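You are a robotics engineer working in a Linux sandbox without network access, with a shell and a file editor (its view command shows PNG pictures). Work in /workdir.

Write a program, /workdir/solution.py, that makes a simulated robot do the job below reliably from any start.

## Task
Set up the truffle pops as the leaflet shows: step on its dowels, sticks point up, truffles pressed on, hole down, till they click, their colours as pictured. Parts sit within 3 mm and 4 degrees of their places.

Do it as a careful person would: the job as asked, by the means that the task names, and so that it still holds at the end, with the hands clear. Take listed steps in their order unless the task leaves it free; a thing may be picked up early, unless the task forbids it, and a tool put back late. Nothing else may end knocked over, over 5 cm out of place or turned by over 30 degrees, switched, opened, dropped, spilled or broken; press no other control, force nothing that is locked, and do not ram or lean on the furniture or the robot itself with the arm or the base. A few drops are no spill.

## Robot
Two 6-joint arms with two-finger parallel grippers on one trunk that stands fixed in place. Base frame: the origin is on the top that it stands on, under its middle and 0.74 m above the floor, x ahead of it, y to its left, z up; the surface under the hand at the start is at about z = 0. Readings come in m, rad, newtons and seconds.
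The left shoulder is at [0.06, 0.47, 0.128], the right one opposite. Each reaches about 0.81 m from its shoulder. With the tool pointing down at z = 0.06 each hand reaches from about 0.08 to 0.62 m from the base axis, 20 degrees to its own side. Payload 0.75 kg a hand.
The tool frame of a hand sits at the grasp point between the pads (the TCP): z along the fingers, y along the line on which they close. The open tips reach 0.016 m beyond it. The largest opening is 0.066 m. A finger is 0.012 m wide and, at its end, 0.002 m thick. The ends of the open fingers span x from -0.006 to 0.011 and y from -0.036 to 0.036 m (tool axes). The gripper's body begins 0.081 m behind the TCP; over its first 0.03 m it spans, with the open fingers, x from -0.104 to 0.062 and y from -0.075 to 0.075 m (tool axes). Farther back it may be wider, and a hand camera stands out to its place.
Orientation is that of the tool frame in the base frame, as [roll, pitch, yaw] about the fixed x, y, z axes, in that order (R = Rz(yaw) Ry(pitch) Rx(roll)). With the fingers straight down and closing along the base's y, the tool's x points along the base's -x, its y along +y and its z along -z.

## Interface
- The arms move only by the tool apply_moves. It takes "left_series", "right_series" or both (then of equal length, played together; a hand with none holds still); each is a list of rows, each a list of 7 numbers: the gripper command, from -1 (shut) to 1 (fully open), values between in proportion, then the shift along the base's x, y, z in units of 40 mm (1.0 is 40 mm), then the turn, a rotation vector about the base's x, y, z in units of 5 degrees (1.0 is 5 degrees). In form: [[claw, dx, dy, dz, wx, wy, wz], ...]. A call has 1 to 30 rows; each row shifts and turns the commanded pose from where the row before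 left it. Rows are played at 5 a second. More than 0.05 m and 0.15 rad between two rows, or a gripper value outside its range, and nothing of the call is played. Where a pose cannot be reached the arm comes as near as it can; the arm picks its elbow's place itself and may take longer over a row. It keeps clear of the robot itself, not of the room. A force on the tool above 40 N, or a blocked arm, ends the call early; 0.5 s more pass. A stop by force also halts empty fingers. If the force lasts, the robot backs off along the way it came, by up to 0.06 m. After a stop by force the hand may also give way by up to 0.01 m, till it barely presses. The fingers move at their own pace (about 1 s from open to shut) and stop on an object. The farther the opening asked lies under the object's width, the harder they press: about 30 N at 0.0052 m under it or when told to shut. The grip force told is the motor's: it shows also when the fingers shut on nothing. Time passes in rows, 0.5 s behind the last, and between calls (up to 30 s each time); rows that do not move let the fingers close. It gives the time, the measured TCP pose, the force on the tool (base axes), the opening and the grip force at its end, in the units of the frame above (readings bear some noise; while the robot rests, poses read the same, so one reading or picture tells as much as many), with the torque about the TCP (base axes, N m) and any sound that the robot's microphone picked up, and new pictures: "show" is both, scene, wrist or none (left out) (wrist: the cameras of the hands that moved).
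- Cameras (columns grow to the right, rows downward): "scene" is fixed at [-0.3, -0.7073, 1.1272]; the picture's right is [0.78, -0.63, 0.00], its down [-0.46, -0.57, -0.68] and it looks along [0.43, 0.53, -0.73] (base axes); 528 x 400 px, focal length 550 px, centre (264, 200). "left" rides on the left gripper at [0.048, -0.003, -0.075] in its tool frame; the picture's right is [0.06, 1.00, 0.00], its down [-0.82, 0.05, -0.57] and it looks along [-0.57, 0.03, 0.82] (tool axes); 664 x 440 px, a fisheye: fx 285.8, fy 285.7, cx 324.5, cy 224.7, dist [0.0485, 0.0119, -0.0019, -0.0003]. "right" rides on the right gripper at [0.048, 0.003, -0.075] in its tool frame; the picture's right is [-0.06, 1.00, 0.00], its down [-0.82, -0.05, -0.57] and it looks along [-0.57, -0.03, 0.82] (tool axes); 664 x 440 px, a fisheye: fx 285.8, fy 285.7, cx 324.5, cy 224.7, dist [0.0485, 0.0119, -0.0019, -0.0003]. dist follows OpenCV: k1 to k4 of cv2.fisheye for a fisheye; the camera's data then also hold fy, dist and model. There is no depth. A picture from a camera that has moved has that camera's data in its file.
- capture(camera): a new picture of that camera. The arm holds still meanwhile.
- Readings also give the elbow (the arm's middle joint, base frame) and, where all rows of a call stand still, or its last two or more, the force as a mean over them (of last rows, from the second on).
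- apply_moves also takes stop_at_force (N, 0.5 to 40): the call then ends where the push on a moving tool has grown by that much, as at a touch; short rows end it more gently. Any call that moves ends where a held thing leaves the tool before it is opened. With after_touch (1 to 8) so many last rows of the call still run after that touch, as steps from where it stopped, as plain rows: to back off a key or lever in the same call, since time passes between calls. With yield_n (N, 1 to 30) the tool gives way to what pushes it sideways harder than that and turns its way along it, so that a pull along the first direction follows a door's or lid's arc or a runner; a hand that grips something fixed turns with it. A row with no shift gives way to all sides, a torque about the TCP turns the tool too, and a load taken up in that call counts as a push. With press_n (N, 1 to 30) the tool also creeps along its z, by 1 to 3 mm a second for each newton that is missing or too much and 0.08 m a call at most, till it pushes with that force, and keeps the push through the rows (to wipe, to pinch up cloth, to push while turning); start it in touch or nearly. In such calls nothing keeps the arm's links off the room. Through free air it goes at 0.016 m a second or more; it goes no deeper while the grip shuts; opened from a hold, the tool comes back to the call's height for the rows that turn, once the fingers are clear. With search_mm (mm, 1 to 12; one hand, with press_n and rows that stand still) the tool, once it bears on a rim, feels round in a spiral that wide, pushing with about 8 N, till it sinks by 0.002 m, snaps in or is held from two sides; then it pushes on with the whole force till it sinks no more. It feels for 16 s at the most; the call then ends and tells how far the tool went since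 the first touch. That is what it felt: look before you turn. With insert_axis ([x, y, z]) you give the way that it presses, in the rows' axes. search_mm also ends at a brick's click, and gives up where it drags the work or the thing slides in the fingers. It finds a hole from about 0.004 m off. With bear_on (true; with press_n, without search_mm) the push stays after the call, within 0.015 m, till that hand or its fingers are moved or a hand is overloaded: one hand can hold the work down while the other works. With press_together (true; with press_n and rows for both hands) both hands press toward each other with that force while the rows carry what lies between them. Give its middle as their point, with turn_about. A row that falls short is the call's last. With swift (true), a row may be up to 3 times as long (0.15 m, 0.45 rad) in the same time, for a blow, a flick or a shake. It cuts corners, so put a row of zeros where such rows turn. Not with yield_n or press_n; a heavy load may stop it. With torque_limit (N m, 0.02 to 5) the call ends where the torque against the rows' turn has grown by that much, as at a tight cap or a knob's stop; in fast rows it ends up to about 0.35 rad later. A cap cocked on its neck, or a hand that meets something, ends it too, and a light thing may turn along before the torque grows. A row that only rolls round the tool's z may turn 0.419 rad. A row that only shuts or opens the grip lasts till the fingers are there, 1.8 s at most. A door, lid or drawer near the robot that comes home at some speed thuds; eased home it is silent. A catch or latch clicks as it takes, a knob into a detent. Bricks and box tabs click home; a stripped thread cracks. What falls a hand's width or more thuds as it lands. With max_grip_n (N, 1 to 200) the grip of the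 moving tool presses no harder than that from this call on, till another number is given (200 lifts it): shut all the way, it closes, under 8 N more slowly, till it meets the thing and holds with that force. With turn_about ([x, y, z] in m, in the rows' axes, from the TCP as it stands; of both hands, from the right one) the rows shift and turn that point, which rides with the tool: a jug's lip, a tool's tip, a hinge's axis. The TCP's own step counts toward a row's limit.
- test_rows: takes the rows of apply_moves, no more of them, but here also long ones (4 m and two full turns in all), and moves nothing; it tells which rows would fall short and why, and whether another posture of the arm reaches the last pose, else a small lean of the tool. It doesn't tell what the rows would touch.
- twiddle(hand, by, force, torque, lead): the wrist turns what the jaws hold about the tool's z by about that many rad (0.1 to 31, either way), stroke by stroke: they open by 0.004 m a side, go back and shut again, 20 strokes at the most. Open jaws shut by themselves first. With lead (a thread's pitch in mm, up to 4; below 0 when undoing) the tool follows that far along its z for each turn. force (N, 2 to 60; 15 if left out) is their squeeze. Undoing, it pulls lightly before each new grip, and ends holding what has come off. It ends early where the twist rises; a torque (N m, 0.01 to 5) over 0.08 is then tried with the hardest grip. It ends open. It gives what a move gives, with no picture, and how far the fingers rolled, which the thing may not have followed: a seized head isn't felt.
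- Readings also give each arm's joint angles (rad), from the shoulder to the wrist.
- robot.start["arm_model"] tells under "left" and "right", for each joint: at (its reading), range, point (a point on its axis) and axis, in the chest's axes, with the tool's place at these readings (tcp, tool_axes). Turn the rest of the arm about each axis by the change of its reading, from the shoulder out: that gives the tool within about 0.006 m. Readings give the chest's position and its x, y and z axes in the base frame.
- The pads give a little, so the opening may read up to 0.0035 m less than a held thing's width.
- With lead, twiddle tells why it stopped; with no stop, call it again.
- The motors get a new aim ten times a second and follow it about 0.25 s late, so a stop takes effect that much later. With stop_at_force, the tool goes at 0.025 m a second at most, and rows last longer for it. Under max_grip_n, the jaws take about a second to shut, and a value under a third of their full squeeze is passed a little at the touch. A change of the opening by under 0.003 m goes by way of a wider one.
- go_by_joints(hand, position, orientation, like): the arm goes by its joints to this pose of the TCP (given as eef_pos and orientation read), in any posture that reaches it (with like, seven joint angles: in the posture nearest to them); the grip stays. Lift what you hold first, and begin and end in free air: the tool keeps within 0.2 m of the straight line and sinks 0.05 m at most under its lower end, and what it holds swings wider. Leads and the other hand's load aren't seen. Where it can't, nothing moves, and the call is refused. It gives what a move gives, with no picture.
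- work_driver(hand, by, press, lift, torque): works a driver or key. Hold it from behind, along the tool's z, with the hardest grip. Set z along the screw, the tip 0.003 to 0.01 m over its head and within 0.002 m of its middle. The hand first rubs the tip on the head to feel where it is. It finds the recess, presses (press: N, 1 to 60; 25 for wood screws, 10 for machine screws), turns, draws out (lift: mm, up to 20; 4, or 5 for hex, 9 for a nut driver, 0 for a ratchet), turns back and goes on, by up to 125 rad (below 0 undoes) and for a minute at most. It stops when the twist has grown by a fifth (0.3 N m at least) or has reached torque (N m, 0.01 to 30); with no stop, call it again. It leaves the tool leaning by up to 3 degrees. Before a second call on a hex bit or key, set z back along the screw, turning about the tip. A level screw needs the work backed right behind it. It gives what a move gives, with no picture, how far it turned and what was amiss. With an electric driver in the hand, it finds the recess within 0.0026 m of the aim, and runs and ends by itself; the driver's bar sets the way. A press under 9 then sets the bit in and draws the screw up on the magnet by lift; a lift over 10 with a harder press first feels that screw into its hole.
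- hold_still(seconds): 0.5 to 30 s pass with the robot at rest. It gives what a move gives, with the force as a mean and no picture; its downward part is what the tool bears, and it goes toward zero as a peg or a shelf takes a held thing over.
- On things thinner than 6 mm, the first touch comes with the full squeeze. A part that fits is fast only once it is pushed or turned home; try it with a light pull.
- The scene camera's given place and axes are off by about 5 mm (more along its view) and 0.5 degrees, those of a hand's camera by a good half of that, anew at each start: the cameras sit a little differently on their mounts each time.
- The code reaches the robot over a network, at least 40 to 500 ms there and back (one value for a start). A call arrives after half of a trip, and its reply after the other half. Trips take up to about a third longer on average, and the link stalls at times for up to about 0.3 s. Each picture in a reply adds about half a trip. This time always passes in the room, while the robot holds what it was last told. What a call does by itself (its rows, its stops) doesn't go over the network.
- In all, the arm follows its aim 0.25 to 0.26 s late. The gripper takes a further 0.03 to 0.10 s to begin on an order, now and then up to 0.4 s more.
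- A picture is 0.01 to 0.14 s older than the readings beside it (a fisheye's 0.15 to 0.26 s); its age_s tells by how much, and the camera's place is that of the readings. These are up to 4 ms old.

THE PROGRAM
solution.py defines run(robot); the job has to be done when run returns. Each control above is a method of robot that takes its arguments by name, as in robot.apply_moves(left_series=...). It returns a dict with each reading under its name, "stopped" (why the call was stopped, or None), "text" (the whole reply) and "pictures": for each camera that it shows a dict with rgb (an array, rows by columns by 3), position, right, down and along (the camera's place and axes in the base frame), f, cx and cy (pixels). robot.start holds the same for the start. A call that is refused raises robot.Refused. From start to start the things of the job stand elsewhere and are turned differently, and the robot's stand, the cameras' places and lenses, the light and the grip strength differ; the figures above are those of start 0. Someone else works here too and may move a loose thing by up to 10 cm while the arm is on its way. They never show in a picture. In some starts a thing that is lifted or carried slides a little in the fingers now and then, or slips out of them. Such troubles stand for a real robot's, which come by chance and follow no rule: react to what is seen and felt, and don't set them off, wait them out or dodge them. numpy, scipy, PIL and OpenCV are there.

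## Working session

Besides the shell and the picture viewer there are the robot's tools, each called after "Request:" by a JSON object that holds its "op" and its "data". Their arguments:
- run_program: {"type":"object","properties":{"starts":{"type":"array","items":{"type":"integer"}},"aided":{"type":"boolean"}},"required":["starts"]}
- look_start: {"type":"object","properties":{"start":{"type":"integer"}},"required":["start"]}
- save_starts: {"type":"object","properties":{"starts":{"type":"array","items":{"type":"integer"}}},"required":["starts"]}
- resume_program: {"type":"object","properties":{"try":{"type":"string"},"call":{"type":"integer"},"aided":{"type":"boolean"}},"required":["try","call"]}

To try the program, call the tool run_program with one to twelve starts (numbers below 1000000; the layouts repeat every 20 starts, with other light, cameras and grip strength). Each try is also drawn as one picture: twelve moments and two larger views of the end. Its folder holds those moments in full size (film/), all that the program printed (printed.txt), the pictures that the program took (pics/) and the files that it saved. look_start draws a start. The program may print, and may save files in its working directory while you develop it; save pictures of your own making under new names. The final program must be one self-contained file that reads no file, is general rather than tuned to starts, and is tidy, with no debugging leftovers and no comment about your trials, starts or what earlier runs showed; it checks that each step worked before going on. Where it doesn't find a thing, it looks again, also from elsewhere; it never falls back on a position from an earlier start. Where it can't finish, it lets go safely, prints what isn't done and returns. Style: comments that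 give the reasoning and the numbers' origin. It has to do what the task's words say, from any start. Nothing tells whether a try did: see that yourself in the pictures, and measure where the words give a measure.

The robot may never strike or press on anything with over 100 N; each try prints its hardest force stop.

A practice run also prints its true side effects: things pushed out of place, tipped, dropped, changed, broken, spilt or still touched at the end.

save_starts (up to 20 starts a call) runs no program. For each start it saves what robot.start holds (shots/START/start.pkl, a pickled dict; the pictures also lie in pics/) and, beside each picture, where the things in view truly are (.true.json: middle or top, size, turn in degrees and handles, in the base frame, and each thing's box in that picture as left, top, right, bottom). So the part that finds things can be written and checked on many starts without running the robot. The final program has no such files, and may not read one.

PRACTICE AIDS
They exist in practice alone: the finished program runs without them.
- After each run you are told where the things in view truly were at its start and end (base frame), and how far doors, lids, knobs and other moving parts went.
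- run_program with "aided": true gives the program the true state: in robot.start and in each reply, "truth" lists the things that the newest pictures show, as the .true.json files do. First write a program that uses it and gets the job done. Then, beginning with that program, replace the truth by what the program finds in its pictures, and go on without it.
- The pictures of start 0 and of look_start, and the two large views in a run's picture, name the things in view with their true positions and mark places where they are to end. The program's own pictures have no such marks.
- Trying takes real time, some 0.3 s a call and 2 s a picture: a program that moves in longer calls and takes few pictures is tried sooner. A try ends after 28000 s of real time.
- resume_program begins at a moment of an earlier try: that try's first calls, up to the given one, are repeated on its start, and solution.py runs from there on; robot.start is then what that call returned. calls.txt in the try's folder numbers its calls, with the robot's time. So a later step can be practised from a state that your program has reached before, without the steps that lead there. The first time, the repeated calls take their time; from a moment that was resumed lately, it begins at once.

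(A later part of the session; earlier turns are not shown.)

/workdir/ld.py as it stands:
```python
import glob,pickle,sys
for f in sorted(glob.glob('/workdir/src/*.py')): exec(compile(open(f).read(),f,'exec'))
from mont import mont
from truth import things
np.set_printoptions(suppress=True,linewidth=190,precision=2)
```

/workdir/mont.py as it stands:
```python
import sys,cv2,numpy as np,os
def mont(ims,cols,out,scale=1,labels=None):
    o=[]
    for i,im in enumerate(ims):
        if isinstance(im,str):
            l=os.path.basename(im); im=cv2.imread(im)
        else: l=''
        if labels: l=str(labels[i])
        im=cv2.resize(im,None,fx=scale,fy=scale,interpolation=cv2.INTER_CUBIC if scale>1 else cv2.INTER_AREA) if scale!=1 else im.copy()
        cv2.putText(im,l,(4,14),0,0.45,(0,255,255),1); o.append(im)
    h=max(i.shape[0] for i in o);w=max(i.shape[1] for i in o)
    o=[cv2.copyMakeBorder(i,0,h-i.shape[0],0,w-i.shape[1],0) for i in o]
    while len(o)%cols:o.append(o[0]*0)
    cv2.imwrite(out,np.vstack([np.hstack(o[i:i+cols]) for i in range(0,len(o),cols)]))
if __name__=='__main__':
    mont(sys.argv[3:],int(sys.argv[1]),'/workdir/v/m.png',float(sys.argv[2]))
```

View /workdir/v/m.png

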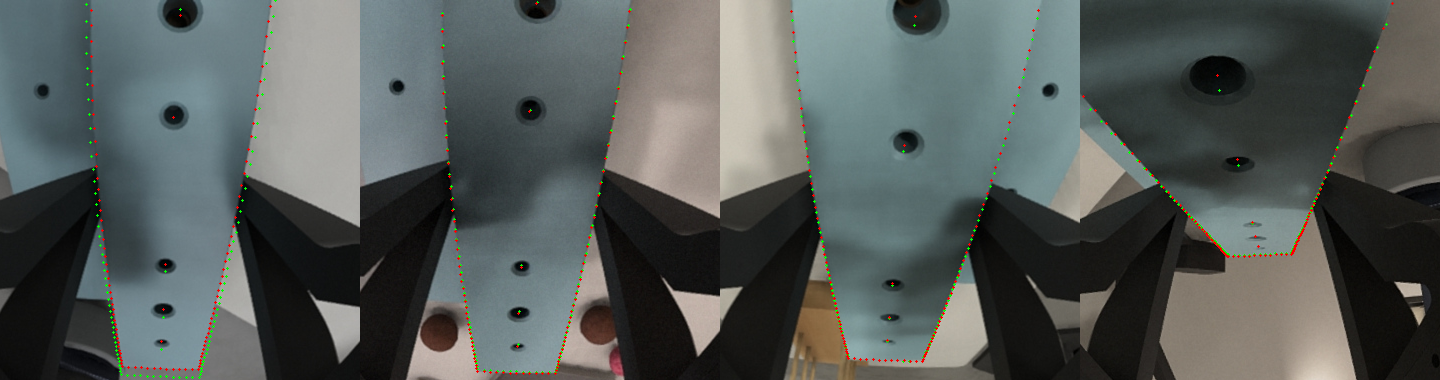

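```bash
cd /workdir && wc -l src/*.py && cat src/80_handling.py
```

```text
   108 src/10_geom.py
    62 src/20_chain.py
   259 src/30_view.py
   370 src/40_shapes.py
   252 src/50_arm.py
    86 src/60_room.py
   354 src/70_bench.py
   150 src/80_handling.py
   582 src/90_job.py
  2223 total


# ---------------------------------------------------------------------------
# Taking things up and fitting them, by eye
# ---------------------------------------------------------------------------


class Handling(Bench):
    def watch(self, arm, name):
        """Follow a block in the arm's newest picture; it may have been nudged meanwhile."""
        if not self.sight(arm, name):
            self.belief.touched(name, 3)
            if not self.sight(arm, name):
                raise Setback(f"the {name} isn't where it was")

    def check_load(self, arm, buried=0.0):
        """Measure in the newest picture how the load sits in the fingers: it may have slid."""
        load = arm.load
        if not load.fills(arm.opening):
            raise Setback(f"the {arm.hand} hand has no proper hold of the {load.kind}")
        frame = inv(arm.mount) @ load.frame
        if load.kind == "step":
            frame = Fit(arm.view, step_shape, frame, np.diag(np.square([0.004, 0.0005, 0.004, 0.01, 0.05, 0.01])), 25).pose
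        elif load.kind == "stick":
            swing = (0, 0) if buried else (0.25, 30)
            for ranges in ((swing, (0, 0), (0.02, 20)), ((0.012, 3), (0.012, 3), (0.0015, 3))):
                pivot = carry(inv(arm.mount @ frame), UP * Load.GRIP["stick"][1])[2]
                frame = Stick(arm.view, frame, pivot, ranges, buried, shaded=True).pose
        else:
            frame = self.held_truffle(arm.view, load, frame)
        d = nudge_of(inv(load.frame) @ arm.mount @ frame)  #DEV
        if norm(d[:3]) > .0012 or norm(d[3:]) > .02: say('   load moved', mm(d[:3]), (d[3:] / DEG).round(1)); note('load', arm.view, kind=load.kind, T=frame, T0=inv(arm.mount) @ load.frame)  #DEV
        load.frame = arm.mount @ frame

    @staticmethod
    def held_truffle(view, load, frame):
        """Its pose anew. Flecks at rest outweigh its outline, which wood behind it may blur."""
        axes = load.skin and load.skin.axes_in(Skin(view, frame))
        if axes is not None and norm(turn_of(axes @ frame[:3, :3].T)) < 2.5 * DEG:
            return frame
        ball = max((Ball(view, frame[:3, 3], reach) for reach in (3, 12, 45)), key=lambda ball: ball.support)
        if ball.cover < 0.3:
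            raise Setback("the truffle isn't to be seen in the fingers")
        axes = load.skin and load.skin.axes_in(Skin(view, pose(ball.middle)))
        if load.skin: say('      skin', round(load.skin.match, 2))  #DEV
        if axes is None and angle(ball.middle, frame[:3, 3]) > DEG:
            load.skin = None
        return pose(ball.middle, frame[:3, :3] if axes is None else axes)

    def pick(self, arm, kind, frame, way, follow):
        """Grip a thing that has the pose `frame`, with the tool at `frame @ way`.

        `follow()` gives the thing's pose anew from the newest picture.
        """
        self.park(self.other(arm))
        arm.set_grip(Load.OPENING[kind])
        self.travel(arm, raised(frame @ way, 0.06), look=True)
        frame = follow()
        arm.go(raised(frame @ way, 0.04), raised(frame @ way, 0.01), pace=0.012, look=True)
        frame = follow()
        for _ in range(3):
            arm.go(frame @ way, pace=0.006, look=True, free=False)
            frame = follow()
            miss = inv(arm.tool) @ frame @ way
            if np.all(np.abs(miss[:3, 3]) < [0.002, 0.0015, 0.0025]):
                break
        arm.set_grip(Load.SQUEEZE[kind], look=True)
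        say('   grip', kind, 'tries', _ + 1, 'miss', mm(miss[:3, 3]), 'opening', arm.opening)  #DEV
        if not Load(kind, frame).fills(arm.opening):
            raise Setback(f"the {arm.hand} hand missed the {kind}")
        frame = follow()
        arm.load = Load(kind, inv(arm.tool) @ frame)

    def lift(self, arm, slowly):
        """Raise the load, slowly over the way that it is still in its hole."""
        start = arm.tool
        arm.go(raised(start, slowly), pace=0.005, free=False)
        arm.go(self.lifted(arm, start, start[2, 3] + 0.06), pace=0.015, look=True)
        if arm.load.kind != "stick":  # which doesn't show against the wooden holder
            self.check_load(arm)

    def hover(self, arm, seat, height):
        """Bring the load over the pose `seat()` on the stand, and see that all is as it was."""
        self.park(self.other(arm))
        target = raised(seat(), height) @ inv(arm.load.frame)
        self.travel(arm, self.lifted(arm, target, 0), look=True)
        self.belief.touched("stand", 0.5)
        self.watch(arm, "stand")
        self.check_load(arm)

    def height_over(self, arm, seat, buried):
        """After a move in touch with the stand: how far the load still is above its seat."""
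        self.belief.touched("stand")
        self.watch(arm, "stand")
        self.check_load(arm, buried)
        d = nudge_of(inv(seat()) @ arm.tool @ arm.load.frame); say('   over', mm(d[:3]), (d[3:] / DEG).round(1), arm.force, tl(arm))  #DEV
        return (inv(seat()) @ arm.tool @ arm.load.frame)[2, 3]

    def thread(self, arm, seat, entry):
        """Lower the load till hole and peg have engaged; they meet `entry` above `seat()`.

        One camera judges least well how far ahead a thing is, so further goes vary that. Gives
        the way that is left to the seat.
        """
        facing, skin = arm.load.frame[:3, 2], arm.load.skin
        for ahead in (0, 0, 0.0015, -0.0015, 0.003, -0.003):
            shift = pose(level(heading(-arm.tool[:3, 0])) * ahead + UP * 0.006)
            for trust, tolerance in zip((0.85, 0.6, 0.5, 0.5, 0.5, 0.5), np.geomspace(0.0005, 0.0015, 6)):
                turned = angle(facing, arm.load.frame[:3, 2]) > 8 * DEG  # the hand's room was checked for less
                if turned or arm.load.skin is not skin:
                    raise Setback(f"the {arm.load.kind} has turned in the fingers")
                arm.come_down(shift @ seat() @ pose(UP * entry) @ inv(arm.load.frame), trust)
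                self.watch(arm, "stand")
                self.check_load(arm)
                miss = (arm.tool @ arm.load.frame)[:3, 3] - carry(shift @ seat(), UP * entry)
                say('     settle', mm(miss))  #DEV
                if norm(miss[:2]) < tolerance:
                    break
            note('thread', arm.view, kind=arm.load.kind, T=arm.tool @ arm.load.frame, seat=seat())  #DEV
            arm.sink(0.014 + max(miss[2], -0.01))
            height = self.height_over(arm, seat, entry)
            if entry - 0.004 < height < entry - 0.0015:  # it is in the chamfer
                arm.sink(0, newtons=2)
                height = self.height_over(arm, seat, entry)
            if height < entry - 0.004:
                return height
            say('   MISSED', arm.load.kind, ahead)  #DEV
            arm.go(raised(arm.tool, 0.01), pace=0.004, look=True, free=False)
            self.belief.touched("stand")
            self.check_load(arm)
        raise Setback(f"the {arm.load.kind} doesn't engage")

    def push_home(self, arm, seat, entry, tolerance):
        """Thread the load and lower it, with 4 N at most: a stick slides at 5. Is it seen seated?"""
        height = self.thread(arm, seat, entry)
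        for newtons in (1, 2.5, 4):
            arm.sink(max(height, 0), newtons)
            height = self.height_over(arm, seat, entry)
            if height < tolerance:
                return True
            arm.go(raised(seat(), height) @ inv(arm.load.frame), pace=0.003, free=False)  # it may be cocked
        return False

    def let_go(self, arm):
        """Open without jerking the load, rise clear of it and take a picture."""
        kind, arm.load = arm.load.kind, None
        arm.ease()
        arm.set_grip(Load.OPENING[kind])
        start = arm.tool
        arm.go(raised(start, 0.035), self.lifted(arm, start, start[2, 3] + 0.06), pace=0.012, look=True)
```

```bash
cd /workdir && cat a13.py && cat a14.py
```

```text
from nv import *
import glob,re,sys,os
RAD=np.array([.00275]*4+[.00425]*2)
def held_step(view,frame):
    dark=np.log(view.soft[...,1]+5)
    for ranges,blur in ((((0.018,12),(0.012,8),(0.4,10)),0.0018),(((0.002,4),(0.002,4),(0.05,5)),0.0007)):
        tried=grid(*ranges)
        rims=STEP_HOLES[:,None]+np.c_[circle(8),np.zeros(8)]*(RAD[:,None,None]+np.array([-blur,blur])[:,None,None,None])
        axes=frame[:3,:3]@Rotation.from_rotvec(tried[:,2:]*Y).as_matrix()
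        origins=carry(frame,tried[:,:2]@[X,UP])
        px=view.project(np.moveaxis(axes@rims.reshape(-1,3).T,1,2)+origins[:,None])
        v=sample(dark,px).reshape(len(tried),2,-1);ok=view.shows(px)[:,48:]
        c=(np.tanh((v[:,1]-v[:,0])/.5)*ok).reshape(-1,6,2,4).min(axis=2)
        s=c.mean(axis=2).sum(axis=1)-0.2*norm(tried/[.01,.01,.2],axis=1)
        b=s.argmax();frame=pose(origins[b],axes[b])
    return frame
def new(v,T):
    return Fit(v,step_shape,held_step(v,T),np.diag(np.square([0.0005, 0.0001, 0.001, 0.001, 0.02, 0.001])),5)
def old(v,T): return Fit(v, step_shape, T, np.diag(np.square([0.004, 0.0005, 0.004, 0.01, 0.05, 0.01])), 25)
rng=np.random.default_rng(0)
if __name__=='__main__':
  for run in sorted(glob.glob('runs/01[57]_*'))[int(sys.argv[1])::2]:
    try:N=[n for n in notes(run[5:]) if n.get('kind')=='step']
    except: continue
    if not N: continue
    n=N[0];T=n['T0'] if n['tag']=='load' else inv(n['frame'])@n['T'];hand=n['id'][5:]
    g=int(re.search(r'\[(\d+) \d+\] +grip step',open(run+'/log.txt').read())[1])
    ids=[f'{i:04d}_{hand}' for i in range(g,min(int(N[-1]['id'][:4])+1,g+14)) if os.path.exists(f'{run}/im/{i:04d}_{hand}.jpg')]
    vs=[V(dict(n,id=i)) for i in ids];out=[];T=old(vs[0],T).pose
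    for f in (old,new):
        P=T;D=[]
        for v in vs: F=f(v,P);P=F.pose;D.append(nudge_of(inv(T)@P))
        D=np.abs(D).max(0);out.append(f'{mm(D[:3])}{(D[3:]/DEG).round(1)} h{F.hole_count}')
    ok=[0,0]
    for k in range(6):
        a=rng.uniform(0,7);r=rng.uniform(.003,.014);Q=P@nudge([r*np.cos(a),0,r*np.sin(a)*.6,0,rng.uniform(-12,12)*DEG,0])
        for i,f in enumerate((old,new)):
            d=nudge_of(inv(P)@f(v,f(v,Q).pose).pose);ok[i]+=int(norm(d[:3])<.0012)
    print(run[5:],*out,ok)
from a13 import *
from mont import mont
ims=[]
for run,k in (('017_start20',-1),('017_start37',-1),('015_start31',3),('017_start33',3)):
    N=[n for n in notes(run) if n.get('kind')=='step'];run='runs/'+run
    n=N[0];T=n['T0'] if n['tag']=='load' else inv(n['frame'])@n['T'];hand=n['id'][5:]
    g=int(re.search(r'\[(\d+) \d+\] +grip step',open(run+'/log.txt').read())[1])
    ids=[f'{i:04d}_{hand}' for i in range(g,min(int(N[-1]['id'][:4])+1,g+14)) if os.path.exists(f'{run}/im/{i:04d}_{hand}.jpg')]
    vs=[V(dict(n,id=i)) for i in ids];T=old(vs[0],T).pose;P=T;S=[];Ps=[]
    for v in vs:
        H=held_step(v,P);F=new(v,P);P=F.pose;d=nudge_of(inv(T)@P);h=nudge_of(inv(T)@H);Ps.append(P)
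        S.append(f'{d[0]*1e3:.1f},{d[2]*1e3:.1f},{d[4]/DEG:.1f}h{F.hole_count}')
    print(run,*S)
    im=draw(vs[k],T,step_shape,k=1,col=(0,255,0));ims.append(draw(vs[k],Ps[k],step_shape,k=1,im=im)[:380,150:510])
mont(ims,4,'v/m.png')
```

```bash
cd /workdir && cat src/10_geom.py src/30_view.py
```

```text
import itertools

import cv2
import numpy as np
from scipy import ndimage
from scipy.spatial import KDTree
from scipy.spatial.transform import Rotation

# ---------------------------------------------------------------------------
# Geometry. Lengths are in m and poses are 4 x 4 matrices.
# ---------------------------------------------------------------------------

DEG = np.pi / 180
X, Y, UP = np.eye(3)
inv, norm = np.linalg.inv, np.linalg.norm


def unit(v):
    return v / (norm(v, axis=-1, keepdims=True) + 1e-12)


def turn(vector):
    """Rotation matrix of a rotation vector."""
    return cv2.Rodrigues(np.asarray(vector, float))[0]


def turn_of(matrix):
    """Rotation vector of a rotation matrix."""
    return Rotation.from_matrix(matrix).as_rotvec()


def turn_between(a, b):
    """The least rotation that takes direction a to direction b."""
    return turn(unit(np.cross(a, b)) * angle(a, b))


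def angle(a, b):
    return np.arctan2(norm(np.cross(a, b), axis=-1), np.sum(a * b, axis=-1))


def pose(point=(0, 0, 0), axes=None):
    result = np.eye(4)
    result[:3, 3] = point
    if axes is not None:
        result[:3, :3] = axes
    return result


def nudge(six):
    """The pose made of a shift and a rotation vector."""
    return pose(six[:3], turn(six[3:]))


def nudge_of(frame):
    return np.r_[frame[:3, 3], turn_of(frame[:3, :3])]


def carry(frame, points):
    return np.asarray(points) @ frame[:3, :3].T + frame[:3, 3]


def raised(frame, height):
    return pose(UP * height) @ frame


def at_height(frame, z):
    return raised(frame, z - frame[2, 3])


def heading(vector):
    return np.arctan2(vector[1], vector[0])


def level(azimuth):
    return np.array([np.cos(azimuth), np.sin(azimuth), 0.0])


def tool_axes(azimuth, lean):
    """Fingers down, then swung by `lean` toward `azimuth`; they close along a level line."""
    return turn(UP * azimuth) @ turn(Y * (np.pi - lean))


def axes_along(z):
    """Axes with this z; their x stands square on Y where it can."""
    x = unit(np.cross(Y if abs(z[1]) < 0.9 else UP, z))
    return np.c_[x, np.cross(z, x), z]


def spun(by):
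    return pose(axes=turn(UP * by))


def crossing(points, ways):
    """The point that is nearest to all of some lines."""
    squares = np.eye(3) - np.einsum("ni,nj->nij", ways, ways)
    return np.linalg.lstsq(squares.sum(axis=0), np.einsum("nij,nj->i", squares, points), rcond=None)[0]


def grid(*ranges):
    """All combinations of 2 n + 1 values each within +-half, for (half, n) pairs."""
    axes = np.meshgrid(*(np.linspace(-half, half, 2 * n + 1) for half, n in ranges), indexing="ij")
    return np.stack(axes, axis=-1).reshape(-1, len(ranges))


def circle(count):
    angles = np.arange(count) * 2 * np.pi / count
    return np.c_[np.cos(angles), np.sin(angles)]


# ---------------------------------------------------------------------------
# Pictures
# ---------------------------------------------------------------------------


def sample(image, pixels):
    """Bilinear values of an image at (column, row) places."""
    if image.ndim == 3:
        return np.stack([sample(image[..., i], pixels) for i in range(3)], axis=-1)
    pixels = np.asarray(pixels)
    return ndimage.map_coordinates(image, [pixels[..., 1], pixels[..., 0]], order=1, mode="nearest")


class View:
    """One picture with its lens, and the edges and holes found in it."""

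    def __init__(self, picture, cast=None):
        self.focal = np.array([picture["f"], picture.get("fy", picture["f"])])
        self.centre = np.array([picture["cx"], picture["cy"]])
        self.dist = picture.get("dist")
        axes = np.c_[picture["right"], picture["down"], picture["along"]]
        self.frame = pose(picture["position"], turn(turn_of(axes)))
        self.raw = np.asarray(picture["rgb"])
        self.size = np.array(self.raw.shape[1::-1])
        self.cast, self.white = self._balance(cast)
        self.rgb = self.raw.astype(np.float32) / np.exp(self.cast)
        self.soft = cv2.GaussianBlur(self.rgb, (0, 0), 1.1)
        self.light = self.soft.mean(axis=2)
        red, green, blue = np.moveaxis(self.soft, 2, 0)
        # Colour differences are nil on board, tray, counter and their shadows. Being linear in
        # the pixel values, they keep an edge in place however blurred the picture is.
        self.shade = {"blue": (green + blue) / 2 - red, "wood": red - blue, "tan": green - blue,
                      "warm": red - (green + blue) / 2, "dark": -self.light}
        self._found = {}

    def _balance(self, cast):
        """The colour cast, unless known, and the level of white: board, counter and wall are grey."""
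        pixels = cv2.blur(self.raw.astype(np.float32), (5, 5))[::4, ::4].reshape(-1, 3) + 1
        pixels = pixels[(pixels.min(axis=1) > 50) & (pixels.max(axis=1) < 250)]
        tint = np.log(pixels / pixels[:, 1:2])
        if cast is None:
            cast = np.zeros(3, np.float32)
            for spread in (0.25, 0.08, 0.08, 0.08):
                grey = np.abs(tint - cast).max(axis=1) < spread
                cast = np.median(tint[grey], axis=0) if grey.any() else cast
        grey = np.abs(tint - cast).max(axis=1) < 0.08
        return cast, np.percentile(pixels[grey if grey.sum() > 500 else slice(None), 1], 85)

    def _bent(self, theta):
        return 1 + sum(k * theta ** (2 * i + 2) for i, k in enumerate(self.dist))

    def project(self, points):
        """Pixels of points that are given in the camera's frame."""
        points = np.asarray(points, float)
        if self.dist is None:
            return points[..., :2] / np.maximum(points[..., 2:], 1e-6) * self.focal + self.centre
        theta = np.arctan2(norm(points[..., :2], axis=-1), points[..., 2])[..., None]
        theta = np.minimum(theta, 1.5)
        return unit(points[..., :2]) * theta * self._bent(theta) * self.focal + self.centre

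    def rays(self, pixels):
        """Unit rays of pixels, in the camera's frame."""
        flat = (np.asarray(pixels, float) - self.centre) / self.focal
        radius = norm(flat, axis=-1, keepdims=True)
        theta = np.arctan(radius)
        if self.dist is not None:
            for _ in range(8):
                theta = radius / self._bent(theta)
        return np.concatenate([unit(flat) * np.sin(theta), np.cos(theta)], axis=-1)

    def pixels(self, points):
        """Pixels of points that are given in the base frame."""
        return self.project(carry(inv(self.frame), points))

    def shows(self, pixels, margin=3):
        inside = np.all((pixels >= margin) & (pixels < self.size - margin), axis=-1)
        return inside & (norm(pixels - self.centre, axis=-1) < 325 - margin)  # the fisheye's rim

    def clear(self, pixels):
        """Whether these pixels lie in the picture and off the black fingers."""
        if "fingers" not in self._found:
            black = cv2.erode(np.uint8(self.soft.max(axis=2) < 0.24 * self.white), np.ones((13, 13)))
            self._found["fingers"] = cv2.dilate(black, np.ones((25, 25)))
        return self.shows(pixels, 8) & (sample(self._found["fingers"], pixels) == 0)

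    def tint(self, kind):
        """A colour difference as a share of the brightness."""
        if ("tint", kind) not in self._found:
            self._found["tint", kind] = self.shade[kind] / (self.light + 10)
        return self._found["tint", kind]

    def grey(self, pixels):
        """Whether these pixels lie well inside something pale and colourless, such as the board."""
        if "grey" not in self._found:
            colour = np.maximum(np.abs(self.tint("warm")), np.abs(self.tint("tan")))
            self._found["grey"] = cv2.erode(np.uint8((colour < 0.08) & (self.light > 0.36 * self.white)), np.ones((5, 5)))
        return self.shows(pixels) & (sample(self._found["grey"], pixels) > 0)

    def roughness(self):
        """How fast the brightness changes, as a share of white for each pixel."""
        return np.hypot(*np.gradient(self.light)) / self.white

    def edges(self, kind):
        """Subpixel outline points of one kind of thing: their rays, and the way to its inside."""
        if kind not in self._found:
            slope = np.dstack([cv2.Sobel(self.shade[kind], -1, 1, 0),
                               cv2.Sobel(self.shade[kind], -1, 0, 1)]) / 8
            steep = np.hypot(slope[..., 0], slope[..., 1])
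            rows, columns = np.nonzero(steep > (4.0 if kind == "dark" else 1.8))  # over the grain
            places, inward = np.c_[columns, rows].astype(float), unit(slope[rows, columns])
            before, here, after = (sample(steep, places + k * inward) for k in (-1, 0, 1))
            crest = (here > before) & (here >= after) & self.shows(places, 5)
            shift = 0.5 * (before - after) / np.minimum(before - 2 * here + after, -1e-6)
            places, inward = (places + inward * shift[:, None])[crest], inward[crest]
            inner, outer = places + 3 * inward, places - 4 * inward
            if kind == "dark":
                keep = sample(self.light, inner) < 0.4 * self.white
            else:
                # An edge against something black is a finger's outline, not the thing's. Only
                # truffles are seen against the deep shadow under the hand.
                keep = sample(self.light, outer) > (0.08 if kind == "warm" else 0.25) * self.white
                keep &= sample(self.tint(kind), inner) > 0.12
                outside = sample(self.tint(kind), outer)
                keep &= np.abs(outside) < 0.09 if kind == "blue" else outside < 0.16
            rays = self.rays(places[keep])
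            self._found[kind] = rays, unit(self.rays((places + inward)[keep]) - rays)
        return self._found[kind]

    def holes(self):
        """Rays to the dark spots that have blue all round them."""
        if "holes" not in self._found:
            green = cv2.GaussianBlur(self.rgb[..., 1], (0, 0), 0.7)
            depth = 1 - green / (cv2.morphologyEx(green, cv2.MORPH_CLOSE, np.ones((45, 45))) + 1)
            _, _, boxes, middles = cv2.connectedComponentsWithStats((depth > 0.4).astype(np.uint8))
            spots = []
            for (left, top, width, height, area), middle in zip(boxes[1:], middles[1:]):
                half = np.array([width, height]) / 2
                ring = middle + circle(16) * (half + 4)
                if area < 4 or half.max() > 25 or not self.shows(ring, 1).all():
                    continue
                if sample(self.tint("blue"), ring).min() < 0.1 or sample(depth, ring).max() > 0.3:
                    continue
                if sample(self.tint("blue"), middle + circle(16) * half).min() < -0.05:
                    continue  # the shaded side of a dowel
                rows, columns = np.mgrid[top - 3:top + height + 3, left - 3:left + width + 3]
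                grid = np.c_[columns.ravel(), rows.ravel()]
                darkness = 1 - sample(green, grid) / np.median(sample(green, ring))
                weight = np.clip(darkness - 0.15, 1e-6, 0.25)
                spots.append(weight @ grid / weight.sum())
            self._found["holes"] = self.rays(np.reshape(spots, (-1, 2)))
        return self._found["holes"]


class Fit:
    """The pose of a shape before a camera, refined from a guess against edges and holes.

    `shape(eye)` gives the outline as seen from `eye` in the shape's own frame: a dict from kind
    of edge to line segments, and the middles of its holes. `spread` is the guess's covariance.
    """

    EDGE_WEIGHT = 0.5   # per pixel: neighbouring edge points err alike, so each counts little
    HOLE_WEIGHT = 2.5

    def __init__(self, view, shape, guess, spread, reach):
        self.view, self.guess = view, guess
        prior = inv(spread)
        self.change = np.zeros(6)
        gates = [reach]
        while gates[-1] > 1.5:
            gates.append(max(1.5, gates[-1] * 0.65))
        for gate in gates + [1.5]:
            misses, weight = self._match(shape, gate)
            for _ in range(2):
                miss = misses(self.change)
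                slope = np.stack([misses(self.change + d) - miss for d in np.eye(6) * 1e-6], 1) * 1e6
                trust = (weight * 1.5 / gate) ** 2 / (1 + (miss / (0.4 * gate)) ** 2)
                stiffness = prior + slope.T @ (slope * trust[:, None])
                self.change -= np.linalg.solve(stiffness, prior @ self.change + slope.T @ (trust * miss))
        self.pose = guess @ nudge(self.change)
        self.spread = inv(stiffness)
        self.surprise = float(np.sqrt(self.change @ prior @ self.change))

    def _match(self, shape, gate):
        """Pair what is seen with the shape's nearest parts, up to `gate` pixels away."""
        focal = self.view.focal[0]
        frame = self.guess @ nudge(self.change)
        outlines, holes = shape(inv(frame)[:3, 3])
        lines = []
        for kind, segments in outlines.items():
            if len(segments) == 0:
                continue
            rays, inward = self.view.edges(kind)
            start, end = np.moveaxis(unit(carry(frame, segments)), 1, 0)
            normals = unit(np.cross(start, end))
            alongside = (rays @ np.cross(normals, start).T > 0.006) & (rays @ np.cross(end, normals).T > 0.006)
            gap = np.where(alongside & (inward @ normals.T > 0.9), np.abs(rays @ normals.T) * focal, np.inf)
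            near = gap.min(axis=1) < gate
            lines.append((rays[near], segments, gap.argmin(axis=1)[near]))
        spots = self.view.holes() if len(holes) else np.zeros((0, 3))
        holes = np.reshape(holes, (-1, 3))[:len(spots) and None]
        if len(spots):
            gap = norm(unit(carry(frame, holes))[:, None] - spots, axis=2) * focal
            nearest = gap.argmin(axis=1)
            near = (gap.min(axis=1) < gate + 1) & (gap.argmin(axis=0)[nearest] == np.arange(len(holes)))
            holes, spots = holes[near], spots[nearest[near]]
        self.support = np.concatenate([np.bincount(which, minlength=len(s)) for _, s, which in lines])
        self.edge_count, self.hole_count = int(self.support.sum()), len(holes)

        def misses(change):
            moved = self.guess @ nudge(change)
            parts = []
            for rays, segments, which in lines:
                ends = carry(moved, segments)
                parts.append(np.sum(rays * unit(np.cross(ends[:, 0], ends[:, 1]))[which], axis=1))
            return np.concatenate(parts + [(unit(carry(moved, holes)) - spots).ravel()]) * focal

        return misses, np.repeat([self.EDGE_WEIGHT, self.HOLE_WEIGHT], [self.edge_count, 3 * len(holes)])


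def facing(segments, eye, inside):
    """Order each segment's ends so that the point `inside` lies on its normal's side."""
    segments = np.array(segments, float)
    wrong = np.cross(segments[:, 0] - eye, segments[:, 1] - eye) @ (inside - eye) < 0
    segments[wrong] = segments[wrong, ::-1]
    return segments


def block_bounds(size, top=(0, 0, 0)):
    return np.array([[-0.5, -0.5, -1], [0.5, 0.5, 0]]) * size + top


def block_outline(bounds, eye):
    """The edges of a block between a face that is seen and one that isn't."""
    seen = [eye < bounds[0], eye > bounds[1]]
    segments = []
    for axis, side_b, side_c in itertools.product(range(3), (0, 1), (0, 1)):
        b, c = (axis + 1) % 3, (axis + 2) % 3
        if seen[side_b][b] != seen[side_c][c]:
            ends = bounds.copy()
            ends[:, b], ends[:, c] = bounds[side_b, b], bounds[side_c, c]
            segments.append(ends)
    return facing(segments or [bounds], eye, bounds.mean(axis=0))


def beside(segments, bounds, eye):
    """Those pieces of the segments that are seen neither behind nor against a block."""
    cuts = [np.linspace(start, end, int(norm(end - start) / 0.02) + 2) for start, end in segments]
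    pieces = np.concatenate([np.stack([points[:-1], points[1:]], axis=1) for points in cuts])
    passes = (bounds[:, None] - eye) / (pieces.mean(axis=1) - eye + 1e-9)
    return pieces[passes.min(axis=0).max(axis=1) > passes.max(axis=0).min(axis=1) + 1e-3]


def rod_outline(start, end, radius, eye):
    """The two long edges of a round rod."""
    ends = np.array([start, end])
    side = radius * unit(np.cross(ends[1] - ends[0], eye - ends[0]))
    return facing([ends + side, ends - side], eye, ends.mean(axis=0))
```

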